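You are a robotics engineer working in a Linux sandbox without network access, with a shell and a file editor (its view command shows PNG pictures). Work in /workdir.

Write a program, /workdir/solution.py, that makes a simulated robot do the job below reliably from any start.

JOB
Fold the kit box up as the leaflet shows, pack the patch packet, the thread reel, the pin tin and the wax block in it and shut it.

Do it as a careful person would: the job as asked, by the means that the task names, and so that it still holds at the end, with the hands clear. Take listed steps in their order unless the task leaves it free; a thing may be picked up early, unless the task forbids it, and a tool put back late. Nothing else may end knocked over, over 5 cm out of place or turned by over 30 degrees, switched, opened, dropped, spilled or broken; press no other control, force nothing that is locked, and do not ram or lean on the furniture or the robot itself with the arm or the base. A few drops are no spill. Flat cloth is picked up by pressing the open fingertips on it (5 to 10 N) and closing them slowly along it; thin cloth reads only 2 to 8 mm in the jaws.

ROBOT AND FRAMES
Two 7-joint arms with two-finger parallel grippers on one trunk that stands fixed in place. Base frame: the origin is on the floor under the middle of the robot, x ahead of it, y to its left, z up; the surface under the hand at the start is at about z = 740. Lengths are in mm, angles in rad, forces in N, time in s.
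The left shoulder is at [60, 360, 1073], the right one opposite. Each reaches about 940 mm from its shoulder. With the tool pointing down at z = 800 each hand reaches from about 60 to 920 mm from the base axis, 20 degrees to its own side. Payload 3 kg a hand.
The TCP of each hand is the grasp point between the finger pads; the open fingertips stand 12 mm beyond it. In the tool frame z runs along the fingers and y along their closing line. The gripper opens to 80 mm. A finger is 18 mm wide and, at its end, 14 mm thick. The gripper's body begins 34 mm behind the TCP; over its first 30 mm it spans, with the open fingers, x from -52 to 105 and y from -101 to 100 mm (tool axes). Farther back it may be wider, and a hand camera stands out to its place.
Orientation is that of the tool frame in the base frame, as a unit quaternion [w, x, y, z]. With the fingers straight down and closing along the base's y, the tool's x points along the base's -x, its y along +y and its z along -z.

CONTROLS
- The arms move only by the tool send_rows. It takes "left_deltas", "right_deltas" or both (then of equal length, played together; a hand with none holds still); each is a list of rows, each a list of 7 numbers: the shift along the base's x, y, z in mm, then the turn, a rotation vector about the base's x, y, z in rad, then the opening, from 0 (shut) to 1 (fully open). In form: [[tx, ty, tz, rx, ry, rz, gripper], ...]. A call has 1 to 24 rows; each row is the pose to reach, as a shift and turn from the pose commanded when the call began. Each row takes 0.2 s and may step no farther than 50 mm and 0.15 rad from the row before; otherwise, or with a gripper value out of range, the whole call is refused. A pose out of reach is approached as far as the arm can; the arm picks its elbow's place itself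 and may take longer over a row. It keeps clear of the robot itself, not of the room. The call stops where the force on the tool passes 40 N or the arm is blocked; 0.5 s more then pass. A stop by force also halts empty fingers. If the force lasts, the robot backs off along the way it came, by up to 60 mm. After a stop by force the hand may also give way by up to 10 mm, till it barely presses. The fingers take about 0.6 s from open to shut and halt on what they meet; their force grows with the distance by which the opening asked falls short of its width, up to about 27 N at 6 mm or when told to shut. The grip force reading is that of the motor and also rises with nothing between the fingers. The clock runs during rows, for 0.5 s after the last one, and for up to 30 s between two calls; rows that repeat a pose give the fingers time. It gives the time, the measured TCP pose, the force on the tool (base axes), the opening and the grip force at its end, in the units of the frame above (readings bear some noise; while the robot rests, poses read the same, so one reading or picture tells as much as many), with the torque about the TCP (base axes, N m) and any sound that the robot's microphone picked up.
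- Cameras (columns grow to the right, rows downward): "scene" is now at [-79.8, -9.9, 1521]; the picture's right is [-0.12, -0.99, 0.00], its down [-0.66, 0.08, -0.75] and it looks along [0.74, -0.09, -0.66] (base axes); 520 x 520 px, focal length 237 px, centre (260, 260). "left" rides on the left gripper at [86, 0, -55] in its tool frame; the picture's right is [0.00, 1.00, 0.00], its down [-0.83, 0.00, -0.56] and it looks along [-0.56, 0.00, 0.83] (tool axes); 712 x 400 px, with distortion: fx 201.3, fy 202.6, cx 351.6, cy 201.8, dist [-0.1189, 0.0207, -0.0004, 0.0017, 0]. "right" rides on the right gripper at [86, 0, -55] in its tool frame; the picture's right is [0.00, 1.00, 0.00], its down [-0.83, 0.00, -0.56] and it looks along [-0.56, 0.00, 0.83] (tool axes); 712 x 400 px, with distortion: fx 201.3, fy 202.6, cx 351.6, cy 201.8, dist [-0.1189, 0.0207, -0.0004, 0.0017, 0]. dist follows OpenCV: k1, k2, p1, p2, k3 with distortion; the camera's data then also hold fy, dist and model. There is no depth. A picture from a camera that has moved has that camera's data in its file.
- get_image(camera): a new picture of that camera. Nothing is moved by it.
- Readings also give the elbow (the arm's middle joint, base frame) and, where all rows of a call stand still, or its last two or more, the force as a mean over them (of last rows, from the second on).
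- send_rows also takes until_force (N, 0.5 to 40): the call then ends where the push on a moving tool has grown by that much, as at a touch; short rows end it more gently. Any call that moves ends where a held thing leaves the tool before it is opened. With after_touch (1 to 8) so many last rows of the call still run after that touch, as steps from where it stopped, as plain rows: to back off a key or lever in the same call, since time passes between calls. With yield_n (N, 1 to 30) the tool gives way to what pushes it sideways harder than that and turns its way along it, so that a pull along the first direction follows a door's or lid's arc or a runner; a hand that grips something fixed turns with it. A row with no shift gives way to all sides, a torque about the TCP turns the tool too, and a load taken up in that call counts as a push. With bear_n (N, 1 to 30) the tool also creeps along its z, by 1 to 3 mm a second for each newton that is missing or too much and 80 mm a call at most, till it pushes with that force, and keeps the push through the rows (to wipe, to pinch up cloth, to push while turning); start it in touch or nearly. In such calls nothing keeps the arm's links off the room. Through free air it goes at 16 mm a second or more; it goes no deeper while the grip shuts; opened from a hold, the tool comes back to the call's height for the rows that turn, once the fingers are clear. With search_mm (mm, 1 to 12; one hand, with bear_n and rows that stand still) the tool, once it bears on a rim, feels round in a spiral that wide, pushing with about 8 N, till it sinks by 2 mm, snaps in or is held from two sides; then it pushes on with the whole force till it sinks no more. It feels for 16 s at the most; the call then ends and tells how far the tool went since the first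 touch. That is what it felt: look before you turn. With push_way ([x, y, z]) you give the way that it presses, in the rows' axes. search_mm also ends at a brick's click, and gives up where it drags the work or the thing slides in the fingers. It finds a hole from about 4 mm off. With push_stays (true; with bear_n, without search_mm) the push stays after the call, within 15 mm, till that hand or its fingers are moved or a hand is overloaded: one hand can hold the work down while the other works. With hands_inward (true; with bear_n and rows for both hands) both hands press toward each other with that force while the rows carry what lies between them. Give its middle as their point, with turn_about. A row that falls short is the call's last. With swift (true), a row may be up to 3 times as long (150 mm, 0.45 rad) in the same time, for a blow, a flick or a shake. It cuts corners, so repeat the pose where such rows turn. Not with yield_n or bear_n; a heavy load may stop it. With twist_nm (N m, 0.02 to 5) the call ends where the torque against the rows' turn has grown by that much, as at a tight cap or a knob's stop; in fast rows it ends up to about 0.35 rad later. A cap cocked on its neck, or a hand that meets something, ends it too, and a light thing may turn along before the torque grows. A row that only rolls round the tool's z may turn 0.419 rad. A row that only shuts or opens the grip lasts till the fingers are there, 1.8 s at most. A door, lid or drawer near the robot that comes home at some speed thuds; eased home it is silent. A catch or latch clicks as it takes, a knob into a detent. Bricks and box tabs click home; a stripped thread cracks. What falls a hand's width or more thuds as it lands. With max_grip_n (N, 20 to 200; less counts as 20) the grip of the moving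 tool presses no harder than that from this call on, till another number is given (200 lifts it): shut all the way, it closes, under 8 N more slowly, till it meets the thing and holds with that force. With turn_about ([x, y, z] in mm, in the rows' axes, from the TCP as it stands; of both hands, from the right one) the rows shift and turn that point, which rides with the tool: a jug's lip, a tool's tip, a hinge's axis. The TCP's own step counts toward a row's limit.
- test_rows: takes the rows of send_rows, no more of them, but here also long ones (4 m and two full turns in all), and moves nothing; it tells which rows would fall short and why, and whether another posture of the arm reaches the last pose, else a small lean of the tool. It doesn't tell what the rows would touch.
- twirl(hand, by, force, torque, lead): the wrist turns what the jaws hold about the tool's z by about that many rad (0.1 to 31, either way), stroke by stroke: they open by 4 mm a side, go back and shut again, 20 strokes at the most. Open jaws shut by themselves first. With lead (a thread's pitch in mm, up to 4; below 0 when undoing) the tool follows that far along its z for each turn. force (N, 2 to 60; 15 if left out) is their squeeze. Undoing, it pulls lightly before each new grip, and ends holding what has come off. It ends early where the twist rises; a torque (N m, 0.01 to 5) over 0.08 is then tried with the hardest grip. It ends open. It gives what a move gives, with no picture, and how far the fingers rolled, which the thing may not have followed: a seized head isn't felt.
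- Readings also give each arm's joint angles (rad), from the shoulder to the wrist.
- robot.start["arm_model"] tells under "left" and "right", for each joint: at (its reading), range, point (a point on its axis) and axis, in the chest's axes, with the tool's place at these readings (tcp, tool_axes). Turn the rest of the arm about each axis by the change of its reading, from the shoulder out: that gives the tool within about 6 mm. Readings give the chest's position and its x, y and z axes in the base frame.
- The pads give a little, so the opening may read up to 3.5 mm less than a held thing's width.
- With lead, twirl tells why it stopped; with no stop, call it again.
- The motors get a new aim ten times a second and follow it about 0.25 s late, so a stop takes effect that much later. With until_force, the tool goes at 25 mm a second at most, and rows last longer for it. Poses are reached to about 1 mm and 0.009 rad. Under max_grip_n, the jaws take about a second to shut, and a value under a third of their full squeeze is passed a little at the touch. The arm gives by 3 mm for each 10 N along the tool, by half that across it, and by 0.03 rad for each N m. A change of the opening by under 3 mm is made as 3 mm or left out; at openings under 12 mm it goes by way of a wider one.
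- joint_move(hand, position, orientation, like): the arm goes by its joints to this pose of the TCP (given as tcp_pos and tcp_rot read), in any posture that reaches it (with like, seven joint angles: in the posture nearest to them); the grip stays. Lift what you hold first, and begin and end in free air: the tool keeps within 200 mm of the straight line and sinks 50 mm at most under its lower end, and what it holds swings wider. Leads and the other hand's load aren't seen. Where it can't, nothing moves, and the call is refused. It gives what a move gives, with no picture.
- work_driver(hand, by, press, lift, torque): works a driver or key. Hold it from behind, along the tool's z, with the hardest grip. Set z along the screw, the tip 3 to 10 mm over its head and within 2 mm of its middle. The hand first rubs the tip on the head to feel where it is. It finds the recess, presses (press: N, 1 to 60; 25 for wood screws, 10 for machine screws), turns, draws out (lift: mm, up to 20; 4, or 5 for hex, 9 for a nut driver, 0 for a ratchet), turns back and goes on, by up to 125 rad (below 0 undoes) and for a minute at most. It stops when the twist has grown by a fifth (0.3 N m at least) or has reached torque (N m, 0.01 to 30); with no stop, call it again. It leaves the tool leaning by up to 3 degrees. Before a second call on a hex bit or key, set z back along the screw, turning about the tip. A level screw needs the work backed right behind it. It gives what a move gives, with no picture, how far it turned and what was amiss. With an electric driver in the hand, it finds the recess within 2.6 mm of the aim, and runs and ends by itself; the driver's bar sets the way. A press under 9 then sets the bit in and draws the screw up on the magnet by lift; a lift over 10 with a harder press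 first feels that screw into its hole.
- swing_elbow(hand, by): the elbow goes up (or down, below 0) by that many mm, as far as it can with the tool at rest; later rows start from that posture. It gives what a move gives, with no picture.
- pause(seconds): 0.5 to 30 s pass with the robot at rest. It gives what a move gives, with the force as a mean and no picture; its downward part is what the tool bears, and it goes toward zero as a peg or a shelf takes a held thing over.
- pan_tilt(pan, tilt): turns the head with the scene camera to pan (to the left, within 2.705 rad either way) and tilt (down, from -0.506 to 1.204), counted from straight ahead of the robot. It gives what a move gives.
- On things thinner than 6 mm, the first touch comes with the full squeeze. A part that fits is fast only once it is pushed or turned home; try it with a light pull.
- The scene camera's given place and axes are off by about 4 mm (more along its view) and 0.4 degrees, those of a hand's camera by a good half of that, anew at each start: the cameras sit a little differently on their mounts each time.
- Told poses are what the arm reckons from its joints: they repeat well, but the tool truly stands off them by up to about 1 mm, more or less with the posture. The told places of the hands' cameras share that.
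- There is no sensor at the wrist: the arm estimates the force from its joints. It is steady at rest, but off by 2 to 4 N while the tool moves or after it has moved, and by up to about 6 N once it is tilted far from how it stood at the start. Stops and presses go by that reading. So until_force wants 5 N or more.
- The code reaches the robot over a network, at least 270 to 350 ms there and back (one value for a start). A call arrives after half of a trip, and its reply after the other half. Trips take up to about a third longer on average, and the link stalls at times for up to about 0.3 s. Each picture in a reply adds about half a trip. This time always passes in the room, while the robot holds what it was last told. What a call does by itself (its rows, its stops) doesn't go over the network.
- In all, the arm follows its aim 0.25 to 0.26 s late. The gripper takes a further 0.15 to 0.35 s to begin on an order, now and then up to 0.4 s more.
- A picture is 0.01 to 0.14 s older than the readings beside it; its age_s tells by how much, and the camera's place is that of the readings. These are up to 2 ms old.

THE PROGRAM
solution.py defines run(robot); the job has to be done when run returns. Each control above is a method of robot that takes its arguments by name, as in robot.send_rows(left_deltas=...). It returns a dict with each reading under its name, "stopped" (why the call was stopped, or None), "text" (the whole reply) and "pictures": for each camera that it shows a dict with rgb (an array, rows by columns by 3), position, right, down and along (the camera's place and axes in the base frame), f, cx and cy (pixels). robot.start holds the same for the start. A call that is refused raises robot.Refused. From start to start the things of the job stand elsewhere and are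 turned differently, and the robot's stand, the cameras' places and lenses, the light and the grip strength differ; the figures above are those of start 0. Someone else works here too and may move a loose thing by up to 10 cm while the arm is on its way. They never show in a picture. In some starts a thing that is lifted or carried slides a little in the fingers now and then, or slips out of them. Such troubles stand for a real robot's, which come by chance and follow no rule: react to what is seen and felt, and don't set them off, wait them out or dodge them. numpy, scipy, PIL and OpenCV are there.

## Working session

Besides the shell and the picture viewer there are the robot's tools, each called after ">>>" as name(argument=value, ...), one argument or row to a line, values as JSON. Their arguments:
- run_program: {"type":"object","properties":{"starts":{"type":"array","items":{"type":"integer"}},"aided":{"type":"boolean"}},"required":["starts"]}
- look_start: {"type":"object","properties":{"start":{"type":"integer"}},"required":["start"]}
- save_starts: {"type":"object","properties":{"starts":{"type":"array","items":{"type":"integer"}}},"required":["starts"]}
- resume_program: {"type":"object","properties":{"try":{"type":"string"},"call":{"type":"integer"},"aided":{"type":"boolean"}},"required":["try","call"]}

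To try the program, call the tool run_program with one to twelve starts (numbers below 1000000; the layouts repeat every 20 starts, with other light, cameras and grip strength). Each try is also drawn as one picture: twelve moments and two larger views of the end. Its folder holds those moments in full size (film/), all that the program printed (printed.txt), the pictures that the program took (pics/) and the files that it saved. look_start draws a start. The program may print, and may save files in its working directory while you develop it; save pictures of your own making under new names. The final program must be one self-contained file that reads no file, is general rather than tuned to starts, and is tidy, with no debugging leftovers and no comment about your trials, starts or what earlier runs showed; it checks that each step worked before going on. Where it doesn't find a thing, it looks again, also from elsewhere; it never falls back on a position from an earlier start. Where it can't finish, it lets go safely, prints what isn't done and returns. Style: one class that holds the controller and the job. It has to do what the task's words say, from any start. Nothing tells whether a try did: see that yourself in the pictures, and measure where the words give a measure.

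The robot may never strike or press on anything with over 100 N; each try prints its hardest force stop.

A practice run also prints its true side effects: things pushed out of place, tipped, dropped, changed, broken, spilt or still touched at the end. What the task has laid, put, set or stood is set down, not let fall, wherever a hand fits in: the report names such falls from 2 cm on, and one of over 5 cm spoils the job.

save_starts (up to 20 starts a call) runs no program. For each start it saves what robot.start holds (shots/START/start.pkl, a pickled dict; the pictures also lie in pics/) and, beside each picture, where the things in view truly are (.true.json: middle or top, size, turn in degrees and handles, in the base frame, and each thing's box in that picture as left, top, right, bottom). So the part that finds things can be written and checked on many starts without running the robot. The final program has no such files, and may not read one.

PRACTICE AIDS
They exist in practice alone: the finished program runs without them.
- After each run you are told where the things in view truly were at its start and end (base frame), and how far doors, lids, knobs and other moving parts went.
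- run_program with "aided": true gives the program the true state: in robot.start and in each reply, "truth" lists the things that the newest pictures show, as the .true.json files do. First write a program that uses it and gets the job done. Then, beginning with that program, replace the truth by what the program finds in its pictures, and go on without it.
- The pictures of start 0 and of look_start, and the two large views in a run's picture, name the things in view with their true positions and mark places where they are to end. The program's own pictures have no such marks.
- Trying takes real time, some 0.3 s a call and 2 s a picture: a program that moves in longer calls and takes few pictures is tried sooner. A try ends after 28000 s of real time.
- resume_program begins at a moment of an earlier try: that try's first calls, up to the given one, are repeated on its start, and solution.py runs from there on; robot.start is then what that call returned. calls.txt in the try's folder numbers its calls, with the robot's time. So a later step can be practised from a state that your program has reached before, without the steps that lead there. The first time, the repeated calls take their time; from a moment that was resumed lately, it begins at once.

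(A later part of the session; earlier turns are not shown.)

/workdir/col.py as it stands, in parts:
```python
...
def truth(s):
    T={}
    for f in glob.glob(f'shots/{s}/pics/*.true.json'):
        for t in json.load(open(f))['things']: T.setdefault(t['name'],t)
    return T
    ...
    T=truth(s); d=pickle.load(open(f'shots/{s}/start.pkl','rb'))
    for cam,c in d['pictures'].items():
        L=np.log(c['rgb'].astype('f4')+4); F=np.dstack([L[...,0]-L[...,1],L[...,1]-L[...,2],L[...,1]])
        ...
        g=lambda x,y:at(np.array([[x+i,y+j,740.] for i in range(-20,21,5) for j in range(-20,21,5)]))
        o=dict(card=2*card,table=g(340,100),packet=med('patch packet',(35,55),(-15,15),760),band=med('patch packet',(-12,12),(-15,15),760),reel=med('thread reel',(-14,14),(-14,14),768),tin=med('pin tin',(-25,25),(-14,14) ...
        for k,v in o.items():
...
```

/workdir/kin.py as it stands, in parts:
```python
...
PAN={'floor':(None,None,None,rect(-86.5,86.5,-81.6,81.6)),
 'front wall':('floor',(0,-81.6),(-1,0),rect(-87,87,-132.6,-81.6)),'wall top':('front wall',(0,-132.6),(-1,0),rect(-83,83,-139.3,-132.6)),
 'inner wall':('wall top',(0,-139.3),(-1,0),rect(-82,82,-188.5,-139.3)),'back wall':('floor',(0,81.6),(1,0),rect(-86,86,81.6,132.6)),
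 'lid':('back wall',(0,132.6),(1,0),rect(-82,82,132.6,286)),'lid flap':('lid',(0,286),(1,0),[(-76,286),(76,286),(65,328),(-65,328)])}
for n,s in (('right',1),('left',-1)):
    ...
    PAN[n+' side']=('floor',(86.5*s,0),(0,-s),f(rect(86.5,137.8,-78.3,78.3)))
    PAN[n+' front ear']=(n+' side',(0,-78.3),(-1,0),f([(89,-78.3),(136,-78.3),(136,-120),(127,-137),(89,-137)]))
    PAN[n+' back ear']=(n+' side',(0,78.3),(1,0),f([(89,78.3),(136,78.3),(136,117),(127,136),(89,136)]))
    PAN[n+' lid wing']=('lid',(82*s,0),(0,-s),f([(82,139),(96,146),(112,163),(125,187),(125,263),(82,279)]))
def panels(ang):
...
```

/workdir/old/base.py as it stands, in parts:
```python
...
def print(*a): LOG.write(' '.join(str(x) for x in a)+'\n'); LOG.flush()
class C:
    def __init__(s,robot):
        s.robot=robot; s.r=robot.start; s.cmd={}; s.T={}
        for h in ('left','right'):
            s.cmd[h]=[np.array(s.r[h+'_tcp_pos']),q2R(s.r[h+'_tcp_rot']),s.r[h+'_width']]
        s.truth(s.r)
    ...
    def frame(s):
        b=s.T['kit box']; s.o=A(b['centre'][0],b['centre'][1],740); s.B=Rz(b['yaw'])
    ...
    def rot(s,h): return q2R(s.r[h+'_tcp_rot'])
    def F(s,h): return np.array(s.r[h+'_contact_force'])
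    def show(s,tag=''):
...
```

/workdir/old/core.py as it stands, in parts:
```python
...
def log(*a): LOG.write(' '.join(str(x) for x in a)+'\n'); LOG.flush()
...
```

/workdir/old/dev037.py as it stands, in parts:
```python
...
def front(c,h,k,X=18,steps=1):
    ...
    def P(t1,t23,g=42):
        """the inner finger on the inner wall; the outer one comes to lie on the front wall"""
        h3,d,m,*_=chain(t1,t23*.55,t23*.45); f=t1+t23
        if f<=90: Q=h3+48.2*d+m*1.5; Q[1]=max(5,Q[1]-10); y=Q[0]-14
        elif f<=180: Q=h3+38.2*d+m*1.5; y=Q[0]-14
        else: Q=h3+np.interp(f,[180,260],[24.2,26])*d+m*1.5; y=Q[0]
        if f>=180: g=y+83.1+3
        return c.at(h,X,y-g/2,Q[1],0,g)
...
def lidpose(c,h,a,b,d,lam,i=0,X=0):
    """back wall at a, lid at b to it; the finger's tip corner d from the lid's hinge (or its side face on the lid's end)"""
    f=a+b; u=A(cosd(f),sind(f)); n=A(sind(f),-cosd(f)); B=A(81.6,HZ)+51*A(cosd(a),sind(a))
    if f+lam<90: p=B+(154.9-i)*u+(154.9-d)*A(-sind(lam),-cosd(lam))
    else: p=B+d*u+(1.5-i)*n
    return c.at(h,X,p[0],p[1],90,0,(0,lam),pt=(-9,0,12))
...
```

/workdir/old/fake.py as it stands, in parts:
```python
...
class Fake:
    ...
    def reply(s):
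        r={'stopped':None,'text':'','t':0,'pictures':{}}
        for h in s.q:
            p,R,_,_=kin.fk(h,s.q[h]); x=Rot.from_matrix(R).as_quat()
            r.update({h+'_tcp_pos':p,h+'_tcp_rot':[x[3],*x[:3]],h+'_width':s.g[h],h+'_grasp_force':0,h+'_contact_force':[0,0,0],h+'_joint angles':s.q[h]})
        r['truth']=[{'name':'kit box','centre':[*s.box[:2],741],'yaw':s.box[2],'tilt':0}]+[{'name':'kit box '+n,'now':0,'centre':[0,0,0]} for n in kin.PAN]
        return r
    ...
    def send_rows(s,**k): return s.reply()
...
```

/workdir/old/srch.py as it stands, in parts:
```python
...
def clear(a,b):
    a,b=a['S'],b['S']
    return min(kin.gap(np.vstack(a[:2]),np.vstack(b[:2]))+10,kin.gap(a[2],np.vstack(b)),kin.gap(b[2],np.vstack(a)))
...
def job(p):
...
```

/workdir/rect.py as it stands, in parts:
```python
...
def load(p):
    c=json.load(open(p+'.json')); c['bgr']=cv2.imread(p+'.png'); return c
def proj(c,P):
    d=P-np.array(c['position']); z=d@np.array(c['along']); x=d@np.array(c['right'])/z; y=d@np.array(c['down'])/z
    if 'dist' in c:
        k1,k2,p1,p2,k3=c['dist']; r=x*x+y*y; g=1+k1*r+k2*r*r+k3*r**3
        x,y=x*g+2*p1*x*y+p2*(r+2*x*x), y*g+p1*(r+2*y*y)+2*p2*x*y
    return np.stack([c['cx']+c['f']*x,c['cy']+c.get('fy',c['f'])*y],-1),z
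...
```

```bash
cd /workdir && mkdir -p old && mv base.py e1.py e2.py fall.py geo.py sn.py srch.py tab.py tabl.py core.py ops.py fake.py dev037.py dev038.py old/ && cat > main.py <<'E'
"""Fold the kit box, pack the four things in it and shut it.

Box frame: X to the box's right, Y towards its lid, Z up from the table; mm and degrees.
A place is (x, y, yaw) on the table. A hand pose is (x, y, z, azimuth of the hand's camera,
lean towards x, lean towards y, opening); with no lean the fingers point straight down.
"""
import cv2
import numpy as np
from scipy.spatial.transform import Rotation

L, R = 'left', 'right'
OTHER = {L: R, R: L}
TABLE = 740.0
SHOULDER = {L: (60, 360, 1073), R: (60, -360, 1073)}
WRIST_MIDDLE = {L: -45, R: 45}      # camera azimuth at mid wrist travel, from the way to the shoulder
WRIST_LENGTH, WRIST_REACH = 330, 770
TIP, TIP_CORNER = (0, 0, 12), (-9, 0, 12)
HOVER = 105                         # fingertip height that clears the walls

FRONT_STATION = (490, -135, 180)    # both arms reach the sides and the front wall here
BACK_STATION = (480, 45, 180)       # and the lid here

MID = 1.5                           # creases lie in the middle of the card
WALL, SIDE_X, EAR_Y, FLOOR_Y, LID_X, LID_Y, FLAP_Y = 51, 86.5, 78.3, 81.6, 82, 132.6, 286


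def box_panels():
    """Panel name: (parent, point on its crease, crease axis, outline as it lies flat)."""
    def rect(half, y0, y1):
        return [(-half, y0), (half, y0), (half, y1), (-half, y1)]

    panels = {
        'floor': (None, None, None, rect(SIDE_X, -FLOOR_Y, FLOOR_Y)),
        'front wall': ('floor', (0, -FLOOR_Y), (-1, 0), rect(87, -LID_Y, -FLOOR_Y)),
        'wall top': ('front wall', (0, -LID_Y), (-1, 0), rect(83, -139.3, -LID_Y)),
        'inner wall': ('wall top', (0, -139.3), (-1, 0), rect(82, -188.5, -139.3)),
        'back wall': ('floor', (0, FLOOR_Y), (1, 0), rect(86, FLOOR_Y, LID_Y)),
        'lid': ('back wall', (0, LID_Y), (1, 0), rect(LID_X, LID_Y, FLAP_Y)),
        'lid flap': ('lid', (0, FLAP_Y), (1, 0), [(-76, FLAP_Y), (76, FLAP_Y), (65, 328), (-65, 328)]),
    }
    side = np.array([(SIDE_X, -EAR_Y), (137.8, -EAR_Y), (137.8, EAR_Y), (SIDE_X, EAR_Y)])
    ear = np.array([(89, EAR_Y), (136, EAR_Y), (136, 119), (127, 136.5), (89, 136.5)])
    wing = np.array([(LID_X, 139), (96, 146), (112, 163), (125, 187), (125, 263), (LID_X, 279)])
    for name, s in ((R, 1), (L, -1)):
        panels[name + ' side'] = ('floor', (s * SIDE_X, 0), (0, -s), side * (s, 1))
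        panels[name + ' front ear'] = (name + ' side', (0, -EAR_Y), (-1, 0), ear * (s, -1))
        panels[name + ' back ear'] = (name + ' side', (0, EAR_Y), (1, 0), ear * (s, 1))
        panels[name + ' lid wing'] = ('lid', (s * LID_X, 0), (0, -s), wing * (s, 1))
    return panels


def cos(degrees):
    return np.cos(np.radians(degrees))


def sin(degrees):
    return np.sin(np.radians(degrees))


def wrap(degrees):
    return (degrees + 180) % 360 - 180


def way(degrees):
    return np.array([cos(degrees), sin(degrees)])


def turn(vector):
    """Rotation matrix of a rotation vector in degrees."""
    return cv2.Rodrigues(np.radians(np.array(vector, float)))[0]


def tool_axes(pose):
    return turn([-pose[5], pose[4], 0]) @ turn([0, 0, pose[3]]) @ np.diag([1.0, -1, -1])


def placed(points, place):
    """Points of a thing's own frame, in the base frame."""
    return np.asarray(points, float) @ turn([0, 0, place[2]]).T + (place[0], place[1], TABLE)


def between(a, b, share):
    """The place that lies so far along from place a to place b."""
    return np.array(a) + share * np.array([b[0] - a[0], b[1] - a[1], wrap(b[2] - a[2])])


def prism(outline, low, high):
    return np.array([(x, y, z) for z in (low, high) for x, y in outline], float)


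def cuboid(x0, x1, y0, y1, z0, z1):
    return prism([(x0, y0), (x1, y0), (x1, y1), (x0, y1)], z0, z1)


def ring(radius, corners):
    return [radius * way(90 + 360 * k / corners) for k in range(corners)]


def edge_points(solid, spacing=5):
    """Points along the edges of a prism's two faces."""
    return np.vstack([np.linspace(a, b, int(np.linalg.norm(b - a) / spacing) + 2)
                      for face in np.split(solid, 2) for a, b in zip(face, np.roll(face, 1, axis=0))])


def hand_solids(opening):
    """The gripper as boxes in the tool frame: body, back block, camera, wrist and fingers."""
    solids = [cuboid(-32, 32, -100, 100, -125, -34), cuboid(-52, 0, -16, 16, -100, -45),
              cuboid(0, 105, -22, 22, -100, -49), cuboid(-60, 60, -70, 70, -300, -125)]
    for s in (1, -1):
        pad = opening / 2
        solids += [cuboid(-9, 9, s * pad, s * (pad + 14), -6, 12),
                   cuboid(-9, 9, s * (pad + 2), s * (pad + 20), -20, -6),
                   cuboid(-9, 9, s * (pad + 6), s * (pad + 26), -34, -20)]
    return solids


PANELS = box_panels()

# looks: convex parts by colour; grips: (hand azimuth, width) in the thing's frame;
# slot: X and Y where it is lowered into the box, and the Y to which it is then slid.
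THINGS = {
    'patch packet': dict(
        solid=cuboid(-62.5, 62.5, -23, 23, 0, 20), symmetry=180, slot=(-32, 2, 8),
        looks={'pale': [cuboid(-18, 18, -23, 23, 0, 20)],
               'card': [cuboid(-62.5, -20, -23, 23, 0, 20), cuboid(20, 62.5, -23, 23, 0, 20)]},
        grips=[(0, 46), (180, 46)]),
    'thread reel': dict(
        solid=prism(ring(20, 18), 0, 28), symmetry=20, slot=(33, 35, 55),
        looks={'pale': [prism(ring(20, 18), 25.5, 28)]},
        grips=[(a, 40) for a in range(0, 360, 20)]),
    'pin tin': dict(
        solid=cuboid(-29, 29, -18, 18, 0, 19), symmetry=180, slot=(33, -18, 5.5),
        looks={'red': [cuboid(-29, 29, -18, 18, 0, 19)]},
        grips=[(0, 36), (180, 36), (90, 58), (270, 58)]),
    'wax block': dict(
        solid=prism(ring(20.8, 6), 0, 18), symmetry=60, slot=(33, -49, -45),
        looks={'yellow': [prism(ring(20.8, 6), 0, 18)]},
        grips=[(a, 36) for a in range(30, 360, 60)]),
}
GRIP_HEIGHT = 6.5                   # fingertips over a held thing's underside


class KitBoxJob:
    """Drives both arms and does the job. A step that goes wrong raises RuntimeError."""

    def __init__(self, robot):
        self.robot = robot
        self.reply = robot.start
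        self.aim = {}                               # commanded pose of each hand
        for hand in (L, R):
            self.aim[hand] = self.measured(hand)
        self.pressing = {L: None, R: None}          # the hold with which a hand pins the box
        self.box = None                             # place of the box
        self.fold = dict.fromkeys(PANELS, 0.0)      # angle of each crease
        self.things = {}                            # place of each thing
        self.packed = []
        self.card_colour = {}                       # the card's colour in each camera
        self.leaflet = np.zeros((0, 3))             # points on the leaflet
        self.bare = None                            # map of the free table

    # ---- Moving ----

    def unwind(self, hand, position, azimuth):
        """The azimuth, give or take whole turns, that lies within the wrist's travel."""
        x, y = np.subtract(SHOULDER[hand][:2], position[:2])
        middle = np.degrees(np.arctan2(y, x)) % 360 + WRIST_MIDDLE[hand]
        return middle + wrap(azimuth - middle), abs(wrap(azimuth - middle))

    def measured(self, hand):
        w, x, y, z = self.reply[hand + '_tcp_rot']
        axes = Rotation.from_quat([x, y, z, w]).as_matrix()
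        position = np.array(self.reply[hand + '_tcp_pos'], float)
        back = -axes[:, 2]
        lean = back[:2] / max(np.hypot(*back[:2]), 1e-9) * np.degrees(np.arccos(np.clip(back[2], -1, 1)))
        camera = turn([lean[1], -lean[0], 0]) @ axes[:, 0]
        azimuth = np.degrees(np.arctan2(camera[1], camera[0]))
        if hand in self.aim:
            azimuth = self.aim[hand][3] + wrap(azimuth - self.aim[hand][3])
        else:
            azimuth = self.unwind(hand, position, azimuth)[0]
        return np.array([*position, azimuth, *lean, self.reply[hand + '_width']])

    def force(self, hand):
        return np.array(self.reply[hand + '_contact_force'], float)

    def at(self, hand, x, y, z, azimuth, opening=0, lean=(0, 0), point=TIP, place=None):
        """The pose that puts a point of the tool at x, y, z of a place's frame (by default the box's)."""
        place = self.box if place is None else place
        position = placed((x, y, z), place)
        pose = np.array([*position, self.unwind(hand, position, azimuth + place[2])[0],
                         *(turn([0, 0, place[2]])[:2, :2] @ lean), opening])
        pose[:3] -= tool_axes(pose) @ point
        return pose

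    def changed(self, pose, height=None, rise=0, opening=None):
        pose = pose.copy()
        pose[2] = (pose[2] if height is None else TABLE + 12 + height) + rise
        pose[6] = pose[6] if opening is None else opening
        return pose

    def move(self, ways, step=40, **options):
        """Take the hands through their lists of poses together, by at most step mm a row."""
        rows = {}
        for hand, poses in ways.items():
            rows[hand], a = [], self.aim[hand]
            for b in poses:
                d = b - a
                size = max(np.linalg.norm(d[:3]) / step, (abs(d[3]) + np.hypot(d[4], d[5])) / 7.4)
                rows[hand] += list(np.linspace(a, b, max(1, int(np.ceil(size - 1e-6))) + 1)[1:])
                a = b
        count = max(map(len, rows.values()))
        heard = ''
        for first in range(0, count, 24):
            call, ends = {}, {}
            for hand, poses in rows.items():
                poses = (poses + [poses[-1]] * count)[first:min(first + 24, count)]
                a, ends[hand] = self.aim[hand], poses[-1].copy()
                call[hand + '_deltas'] = [
                    [*map(float, b[:3] - a[:3]),
                     *map(float, Rotation.from_matrix(tool_axes(b) @ tool_axes(a).T).as_rotvec()),
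                     float(np.clip(b[6] / 80, 0, 1))] for b in poses]
            self.reply = self.robot.send_rows(**call, **options)
            heard += self.reply.get('heard') or ''
            self.aim.update(ends)
            if self.reply['stopped']:
                for hand in rows:
                    self.aim[hand][:6] = self.measured(hand)[:6]
                raise RuntimeError(self.reply['stopped'])
        return heard

    def fly(self, hand, poses, step=40):
        """Move through free air, and make up for it if the arm ends off its aim."""
        self.move({hand: poses}, step)
        for _ in range(2):
            now = self.measured(hand)
            if np.abs(now - poses[-1])[:6].max() < 1.6:
                return
            self.aim[hand][:6] = now[:6]
            self.move({hand: poses[-1:]}, 20)
        if np.abs(self.measured(hand) - poses[-1])[:6].max() > 6:
            self.aim[hand][:6] = self.measured(hand)[:6]
            raise RuntimeError(f'the {hand} hand falls short of its aim')

    def rise(self, hand, height=HOVER):
        if self.pressing[hand]:
            self.pressing[hand] = None
            self.move({hand: [self.changed(self.aim[hand], rise=14)]}, 4)
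        if self.aim[hand][2] < TABLE + height:
            self.move({hand: [self.changed(self.aim[hand], height)]})

    def travel(self, hand, *poses):
        """Leave the work upwards and go through these poses."""
        self.rise(hand)
        self.fly(hand, list(poses))

    def rest(self, hand):
        """Put a hand at its own side, out of the head camera's way."""
        place = (420, np.sign(SHOULDER[hand][1]) * 420, 180)
        self.rise(hand, 180)
        self.fly(hand, [self.at(hand, 0, 0, 240, 0, 80, place=place)])

    def hold(self, hand, x, y, azimuth, opening=0, lean=(0, 0), z=3, force=23):
        """Pin the box to the table with the fingertips."""
        spec = (x, y, azimuth, opening, lean, z)
        if self.pressing[hand] == spec:
            return

        def over(height):
            return self.at(hand, x, y, z + height, azimuth, opening, lean)

        self.travel(hand, over(max(55, HOVER - z)))
        self.move({hand: [over(9)]}, 25)
        idle = self.force(hand)[2]
        self.pressing[hand] = spec
        trial = force / 4
        self.move({hand: [over(h) for h in (6, 4, 2.8, 2, 1.4, 0.8, 0.2, -0.4, -1, -trial / 3, -trial / 2,
                                            -trial * 0.75, -trial)]})
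        depth = np.clip(trial * force / max(self.force(hand)[2] - idle, 1), 3, 12)
        self.move({hand: [over(-depth)]}, 2)
        if self.force(hand)[2] - idle < force / 3:
            raise RuntimeError(f'the {hand} hand does not bear on the box')

    # ---- Seeing ----

    def picture(self, camera):
        self.reply = self.robot.get_image(camera=camera)
        return self.reply['pictures'][camera]

    def view(self, camera):
        """A new picture, undistorted, as maps of how well each pixel fits each colour (-1 to 1)."""
        picture = self.picture(camera)
        focal, size = (355, (780, 780)) if camera == 'scene' else (300, (1100, 620))
        given = np.array([[picture['f'], 0, picture['cx'] - 0.5],
                          [0, picture.get('fy', picture['f']), picture['cy'] - 0.5], [0, 0, 1]])
        ideal = np.array([[focal, 0, size[0] / 2], [0, focal, size[1] / 2], [0, 0, 1]])
        maps = cv2.initUndistortRectifyMap(given, np.array(picture.get('dist', np.zeros(5)), float), None,
                                           ideal, size, cv2.CV_32FC1)
        rgb = cv2.GaussianBlur(np.asarray(picture['rgb'], np.float32), (0, 0), 0.6)
        rgb = cv2.remap(rgb, *maps, cv2.INTER_LINEAR, borderValue=(-1e6,) * 3)
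        view = dict(position=np.array(picture['position']), seen=rgb[..., 0] >= 0,
                    matrix=ideal @ np.array([picture['right'], picture['down'], picture['along']]))
        view['seen'] &= self.outline(view, self.hands_in_view(camera), grow=4) == 0
        r, g, b = np.log(np.maximum(rgb, 0) + 4).transpose(2, 0, 1)
        colour = np.dstack([r - g, g - b, g])
        if camera not in self.card_colour:
            self.card_colour[camera] = self.card_sample(view, colour)
        red, yellow, light = (colour - self.card_colour[camera].astype(np.float32)).transpose(2, 0, 1)
        fits = {'card': (red + yellow + 0.12) / 0.1,
                'red': np.minimum((red - yellow - 0.35) / 0.25, (red - 0.1) / 0.1),
                'yellow': np.minimum((yellow - 0.27) / 0.2, (yellow - red - 0.15) / 0.15),
                'pale': np.minimum.reduce([(-0.168 - yellow) / 0.035, (red + 0.205) / 0.035, (light - 0.02) / 0.2]),
                'table': np.minimum(1.7 - np.hypot(red + 0.12, yellow + 0.125) / 0.035, (light + 0.4) / 0.2),
                'mat': np.minimum(1.7 - np.hypot(red + 0.235, yellow + 0.335) / 0.05, (0.2 - light) / 0.1)}
        view.update({name: np.clip(fit, -1, 1) * view['seen'] for name, fit in fits.items()})
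        return view

    def hands_in_view(self, camera):
        solids = []
        for hand in (L, R):
            pose = self.measured(hand)
            parts = hand_solids(pose[6])
            if hand == camera:
                parts = [cuboid(-22, 22, -98, 98, -60, -34)] + parts[4:]
            solids += [edge_points(part, 12) @ tool_axes(pose).T + pose[:3] for part in parts]
        return solids

    def card_sample(self, view, colour):
        """The card's colour: read off the box, or before that is found, judged from the table's."""
        if self.box is None:
            table = self.outline(view, [placed(cuboid(350, 900, -400, 300, 0, 0), (0, 0, 0))]) > 0
            samples = colour[table & view['seen']]
            low, high = np.percentile(samples[:, 0] + samples[:, 1], (5, 95))
            middling = np.abs(samples[:, 0] + samples[:, 1] - 0.58 * high - 0.42 * low) < 0.08
            return np.median(samples[middling], axis=0) + (0.12, 0.125, -0.22)
        card = (self.outline(view, [placed(part, self.box) for part in self.box_solids()]) > 0) & view['seen']
        if card.sum() < 500:
            raise RuntimeError('the box is not in view')
        return np.median(colour[card], axis=0)

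    def outline(self, view, solids, grow=0):
        """Mask of the pixels that these convex solids (base frame) cover."""
        mask = np.zeros(view['seen'].shape, np.uint8)
        for solid in solids:
            points = (solid - view['position']) @ view['matrix'].T
            points = points[points[:, 2] > 8]
            if len(points) > 2:
                pixels = np.round(16 * points[:, :2] / points[:, 2:]).astype(np.int32)
                cv2.fillConvexPoly(mask, cv2.convexHull(pixels), 1, shift=4)
        return cv2.dilate(mask, np.ones((2 * grow + 1,) * 2, np.uint8)) if grow else mask

    def score(self, view, looks, place):
        """How much of the right colours a thing at this place would cover."""
        total = 0.0
        for colour, solids in looks.items():
            mask = self.outline(view, [placed(solid, place) for solid in solids])
            total += cv2.mean(view[colour], mask)[0] * cv2.countNonZero(mask)
        return total

    def refine(self, view, looks, place, step, turn_step):
        """Climb to the place that fits best, by ever smaller steps."""
        place = np.array(place, float)
        best = self.score(view, looks, place)
        steps = np.array([step, step, turn_step], float)
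        while steps[0] > 0.3:
            before = best
            for change in np.vstack([np.diag(steps), -np.diag(steps)]):
                score = self.score(view, looks, place + change)
                if score > best:
                    place, best = place + change, score
            if best == before:
                steps /= 2
        return place

    def contrast(self, view, looks, place):
        """How clearly the thing's rim stands out at this place: 1 at best, 0 if it is not there."""
        inside = outside = 0.0
        for colour, solids in looks.items():
            mask = self.outline(view, [placed(solid, place) for solid in solids])
            kernel = np.ones((13, 13), np.uint8)
            inner = (mask > cv2.erode(mask, kernel)) & view['seen']
            outer = (mask < cv2.dilate(mask, kernel)) & view['seen']
            if min(inner.sum(), outer.sum()) < 30:
                return 0.0
            inside += view[colour][inner].mean()
            outside += view[colour][outer].mean()
        return (inside - outside) / 2 / len(looks)

    def top_view(self, view, colour, area, height, cell):
        """A colour's map over the area (x0, x1, y0, y1) at this height; rows go along y."""
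        x, y = np.meshgrid(np.arange(*area[:2], cell), np.arange(*area[2:], cell))
        points = (np.dstack([x, y, np.full(x.shape, TABLE + height)]) - view['position']) @ view['matrix'].T
        pixels = np.where(points[..., 2:] > 8, points[..., :2] / np.maximum(points[..., 2:], 8), -9)
        return cv2.remap(view[colour], pixels.astype(np.float32), None, cv2.INTER_LINEAR)

    def search(self, view, looks, area, yaws, cell):
        """The place in the area where the thing's top matches best, and how well (1 at best)."""
        corners = np.vstack(sum(looks.values(), []))
        maps = {colour: self.top_view(view, colour, area, corners[:, 2].max(), cell) for colour in looks}
        rim = int(12 / cell)
        half = int(np.hypot(corners[:, 0], corners[:, 1]).max() / cell) + rim + 1
        best = (None, -9)
        for yaw in yaws:
            match = 0
            for colour, solids in looks.items():
                inner = np.zeros((2 * half + 1,) * 2, np.uint8)
                for solid in solids:
                    pixels = np.round(placed(solid, (0, 0, yaw))[:, :2] / cell + half).astype(np.int32)
                    cv2.fillConvexPoly(inner, cv2.convexHull(pixels), 1)
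                outer = cv2.dilate(inner, np.ones((2 * rim + 1,) * 2, np.uint8)) - inner
                kernel = (inner / inner.sum() - outer / outer.sum()) / 2 / len(looks)
                match = match + cv2.filter2D(maps[colour], -1, kernel, borderType=cv2.BORDER_CONSTANT)
            row, column = np.unravel_index(match.argmax(), match.shape)
            if match.max() > best[1]:
                best = (np.array([area[0] + column * cell, area[2] + row * cell, yaw], float), match.max())
        return best

    def box_solids(self, **angles):
        """The panels in the box frame, folded as far as is known."""
        fold = {**self.fold, **angles}
        frames, solids = {}, []
        for name, (parent, point, axis, outline) in PANELS.items():
            rotation, shift = frames.get(parent, (np.eye(3), np.array([0, 0, MID])))
            if parent:
                bend, point = turn(np.array([*axis, 0]) * fold[name]), np.array([*point, 0])
                rotation, shift = rotation @ bend, shift + rotation @ (point - bend @ point)
            frames[name] = rotation, shift
            solids.append(prism(outline, -MID, MID) @ rotation.T + shift)
        return solids

    def fit_box(self, view, place, step=16):
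        """Fit the box's place to the picture; tells whether it fits well."""
        looks = {'card': self.box_solids()}
        place = self.refine(view, looks, place, step, step / 4)
        good = self.contrast(view, looks, place) > 0.6
        if good:
            self.box = place
        return good

    def fit_angle(self, view, panel, low, high):
        angles = np.arange(low, high + 1, 2.0)
        scores = [self.score(view, {'card': self.box_solids(**{panel: a})}, self.box) for a in angles]
        self.fold[panel] = angles[np.argmax(scores)]

    def look(self, camera, **ranges):
        """Find the box anew, and the angles of the named panels within their ranges."""
        view = self.view(camera)
        before = self.box.copy()
        if not self.fit_box(view, self.box):
            looks = {'card': self.box_solids()}
            places = [self.box + (x, y, yaw) for x in range(-120, 121, 30) for y in range(-120, 121, 30)
                      for yaw in range(-36, 37, 12)]
            if not self.fit_box(view, max(places, key=lambda place: self.score(view, looks, place))):
                raise RuntimeError('the box is not where it was')
        for _ in range(2 if ranges else 0):
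            for panel, (low, high) in ranges.items():
                self.fit_angle(view, panel, low, high)
            self.fit_box(view, self.box, 2)
        if np.abs(self.box - before).max() > 12:
            self.pressing = {hand: spec and 'off its spot' for hand, spec in self.pressing.items()}
        return view

    def check(self, camera, panel, scan, low, high):
        """Look whether a panel has come to stand between two angles."""
        self.look(camera, **{panel: scan})
        if not low <= self.fold[panel] <= high:
            raise RuntimeError(f'the {panel} stands at {self.fold[panel]:.0f} degrees')

    def without_box(self, view):
        """The view with the box taken for background."""
        hidden = self.outline(view, [placed(part, self.box) for part in self.box_solids()], grow=2) > 0
        return {**view, 'card': np.where(hidden, np.float32(-0.5), view['card'])}

    def find_thing(self, view, name, area, cell):
        """A thing's place within the area, or None."""
        thing = THINGS[name]
        view = self.without_box(view)
        known = [placed(THINGS[other]['solid'], place) for other, place in self.things.items()
                 if other != name and self.contrast(view, THINGS[other]['looks'], place) > 0.45]
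        hidden = self.outline(view, known + [self.leaflet], grow=2) > 0
        view.update({colour: np.where(hidden, np.float32(-0.5), view[colour]) for colour in thing['looks']})
        place, match = self.search(view, thing['looks'], area, range(0, thing['symmetry'], 20), cell)
        return self.refine(view, thing['looks'], place, 4, 8) if match > 0.4 else None

    def survey(self):
        """Find the box, the leaflet, the free table and the things with the head's camera."""
        area, cell = (200, 1010, -520, 560), 4
        for hand in (L, R):
            self.rest(hand)
        if self.box is None:
            self.card_colour.clear()
            view = self.view('scene')
            place, _ = self.search(view, {'card': self.box_solids()}, area, range(0, 360, 4), 6)
            if not self.fit_box(view, place, 4):
                raise RuntimeError('the box is not seen')
            self.card_colour.clear()
        view = self.look('scene')
        view['free'] = np.maximum(view['table'], view['mat'])
        self.bare = cv2.medianBlur(self.top_view(view, 'free', area, 0, cell), 5) > -0.3, area, cell
        self.find_leaflet(view)
        self.things = {name: self.things[name] for name in self.packed}
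        for name in THINGS:
            if name not in self.packed:
                place = self.find_thing(view, name, (250, 1010, -330, 520), 3)
                if place is not None:
                    self.things[name] = place

    def find_leaflet(self, view):
        """Note the big thing that stands at the back of the table, so as to keep off it."""
        area, cell = (680, 1000, -480, 320), 4
        box = self.outline(view, [placed(part, self.box) for part in self.box_solids()], grow=3)
        view['standing'] = ((cv2.medianBlur(view['free'], 3) < -0.3) & view['seen'] & (box == 0)).astype(np.float32)
        mask = (self.top_view(view, 'standing', area, 0, cell) > 0.5).astype(np.uint8)
        mask = cv2.morphologyEx(mask, cv2.MORPH_CLOSE, np.ones((3, 3), np.uint8))
        mask = cv2.morphologyEx(mask, cv2.MORPH_OPEN, np.ones((36, 8), np.uint8))
        rows, columns = np.nonzero(mask)
        if len(rows):
            foot = columns < columns.min() + 12
            x, y0, y1 = area[0] + cell * columns.min(), *(area[2] + cell * np.percentile(rows[foot], (0, 100)))
            self.leaflet = np.array([(x + 0.7 * z, y, TABLE + z) for z in range(0, 270, 10)
                                     for y in np.linspace(y0, y1, 40)])
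E
cat > tv.py <<'E'
"""offline vision test on the saved starts"""
import sys,pickle,time,numpy as np,cv2
import main
from main import *
from col import truth
np.set_printoptions(precision=1,suppress=True,linewidth=200)
class Rb:
    def __init__(s,d): s.start=d
    def get_image(s,camera): return s.start
class J(KitBoxJob):
    def rest(s,h): pass
for s in range(20):
    d=pickle.load(open(f'shots/{s}/start.pkl','rb')); T=truth(s); j=J(Rb(d)); t0=time.time()
    try: j.survey()
    except RuntimeError as e: print(s,e); continue
    tp=lambda n:np.array([*T[n]['centre'][:2],T[n]['yaw']])
    def err(p,n,sym=360): e=p-tp(n); e[2]=(e[2]+sym/2)%sym-sym/2; return e
    o=f'{s:2d} {time.time()-t0:.1f}s box{err(j.box,"kit box")} '
    for n in THINGS: o+=f'{n[:3]}{err(j.things[n],n,THINGS[n]["symmetry"]).round() if n in j.things else None} '
    lf=j.leaflet; o+=f'leaf {lf[0,0]:.0f},{lf[0,1]:.0f}..{lf[39,1]:.0f}' if len(lf) else 'noleaf'
    if 'box leaflet' in T: o+=str(T['box leaflet']['centre'][:2])
    for h in (L,R):
        try: v=j.look(h); o+=f' {h[0]}{err(j.box,"kit box")}{j.contrast(v,{"card":j.box_solids()},j.box):.2f}'
        except RuntimeError as e: o+=f' {h[0]} -'
    print(o)
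E
python3 tv.py
```

```text
 0 0.7s box[11.   5.  -0.4] pat[10.  8.  9.] thr[ 6.  6. -6.] pin[ 6.  5. -2.] wax[ 3.  4. 11.] leaf 924,-208..-56 l[-1.  -8.5 -0.6]0.79 r[ 0.  -0.5 -0.9]0.62
 1 0.6s box[  7.5 -10.   -0.5] pat[  0. -12.  -9.] thr[ 5. -7.  5.] pin[ 7. -9. -2.] wax[ 2. -8. -3.] leaf 856,-380..-92 l[ 0.5 -2.  -0.8]0.69 r -
 2 0.7s box[1.5 2.  0.2] pat[18.  8. -1.] thr[ 4.  0. -1.] pin[19. -1.  3.] wax[ 2.  3. -7.] leaf 908,-404..-76 l[-2.5 -1.5 -1.5]0.66 r[1.5 2.5 0.5]0.68
 3 0.7s box[-8.  -6.   0.9] pat[-0. -4.  2.] thr[-6. -8.  4.] pin[ -8.  -9. -10.] wax[-13.  -6. -18.] leaf 836,-296..-56 l[ 3.  -6.  -0.1]0.74 r[4.5 0.5 0. ]0.70
 4 0.7s box[4.  1.  1.6] pat[13.  0. -6.] thr[10. -1. -4.] pin[ 14.  -0. -16.] wax[ 9.  3. -2.] leaf 896,-136..20 l[4.  3.  0.9]0.62 r -
 5 0.6s box[0.5 9.  0.5] pat[13. 10.  7.] thr[ 8.  8. -5.] pin[  7.   2. -15.] wax[-1.  7. 21.] noleaf l[ 4.5 -2.5 -0.5]0.75 r[ 1.  -1.5  0.2]0.79
 6 0.6s box[-1.5  8.   0.1] patNone thr[  18. -420.    7.] pin[ 4.  6. -2.] wax[ -2.   6. -13.] leaf 852,-428..-144 l[-5.5 -1.5 -0.1]0.70 r[-0.5  0.   0.1]0.73
 7 0.7s box[11.  -2.5  0. ] pat[24. -2. -8.] thr[18. -5.  2.] pin[30. -2. -3.] wax[ 22.   0. -28.] leaf 768,-480..-236 l[-1.   2.5 -0.4]0.70 r[-1.5  3.   0. ]0.66
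 8 0.6s box[-2.   4.5  0. ] pat[10.  5.  1.] thr[5. 6. 3.] pin[ 6.  6. -2.] wax[ 6.  5. -1.] leaf 792,-392..-204[873.0, -335.0] l[-4. -5.  0.]0.78 r[ 1.  -1.5 -0.5]0.70
 9 0.7s box[-6.   1.5  0.6] pat[-7. -2.  5.] thr[-8.  0. -5.] pin[-1.  0.  4.] wax[-19.  -4. -22.] leaf 928,-480..-344 l[ 1.  -1.5  0. ]0.74 r[-3.   2.5  0.2]0.60
10 0.7s box[ 1.5  3.  -1. ] pat[17.  9.  0.] thr[  2.   3. -10.] pin[10.  4. 20.] wax[-5.  3. 26.] leaf 800,-252..96[894.0, -45.0] l[-1.5  4.  -0.8]0.64 r[ 3.5  3.5 -0.8]0.61
11 0.7s box[1. 3. 1.] pat[ 6.  4. -9.] thr[2. 0. 7.] pin[  7.   4. -10.] wax[ -7.   5. -16.] leaf 848,-280..140 l[ 1.5 -2.5  0.4]0.78 r[1.  3.5 0.5]0.78
12 0.7s box[ 3.  -8.  -0.4] pat[ 10.  -5. -10.] thr[ 4. -6.  5.] pin[ 8. -6.  5.] wax[-1. -5. 10.] noleaf l[ 1.   0.5 -0.6]0.66 r[ 3.   0.5 -0.6]0.66
13 0.7s box[ 3.  -4.  -0.4] pat[4. 0. 3.] thr[ 6. -2.  8.] pin[ 8.  0. -7.] wax[  0.  -4. -18.] leaf 884,-200..-52 l[-5.  -4.5 -0.6]0.68 r -
14 0.7s box[ 6.5 -5.5 -0.9] pat[19. -5. -2.] thr[14. -2.  9.] pin[16.  2.  5.] wax[12.  2. 28.] leaf 864,-424..4 l[-3.5  2.5 -2.1]0.68 r[-5.5  1.  -0.5]0.73
15 0.6s box[ 1.5 -6.   0.6] patNone thr[ 5. -2. -8.] pin[ 5. -4. -3.] wax[ -3.  -4. -11.] leaf 816,196..316 l[-2.5  1.  -0.4]0.73 r[-2.   1.   0.1]0.71
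16 0.7s box[-3.5 -4.   1. ] pat[-1. -6.  1.] thr[-5. -5.  0.] pin[-0. -6.  1.] wax[ -3.  -7. -22.] leaf 796,-404..-88 l[-5.5  0.   0.5]0.70 r[-0.5  2.   1.1]0.69
17 0.7s box[ 0.5 -6.5 -0.2] pat[ 6. -7.  6.] thr[ 2. -7.  2.] pin[ 4. -7.  3.] wax[ -9. -10.  18.] leaf 848,-480..-276 l[-0.5  3.5 -1.1]0.66 r[ 0.  -0.5 -0.6]0.74
18 0.6s box[ 3.5 -1.5 -0.5] pat[ 8.  1. -3.] thr[4. 0. 3.] pin[ 2.  3. 11.] wax[10.  2. 16.] noleaf l[-0.5  2.5  0. ]0.65 r[ 2.5  1.5 -0.2]0.66
19 0.6s box[5.  1.  0.6] pat[6. 4. 2.] thr[8. 2. 1.] pin[9. 0. 6.] wax[ 5.  3. 23.] leaf 800,-480..-152 l[ 0.5 -4.5 -0.5]0.79 r[ 1.5  0.5 -0.4]0.71
```

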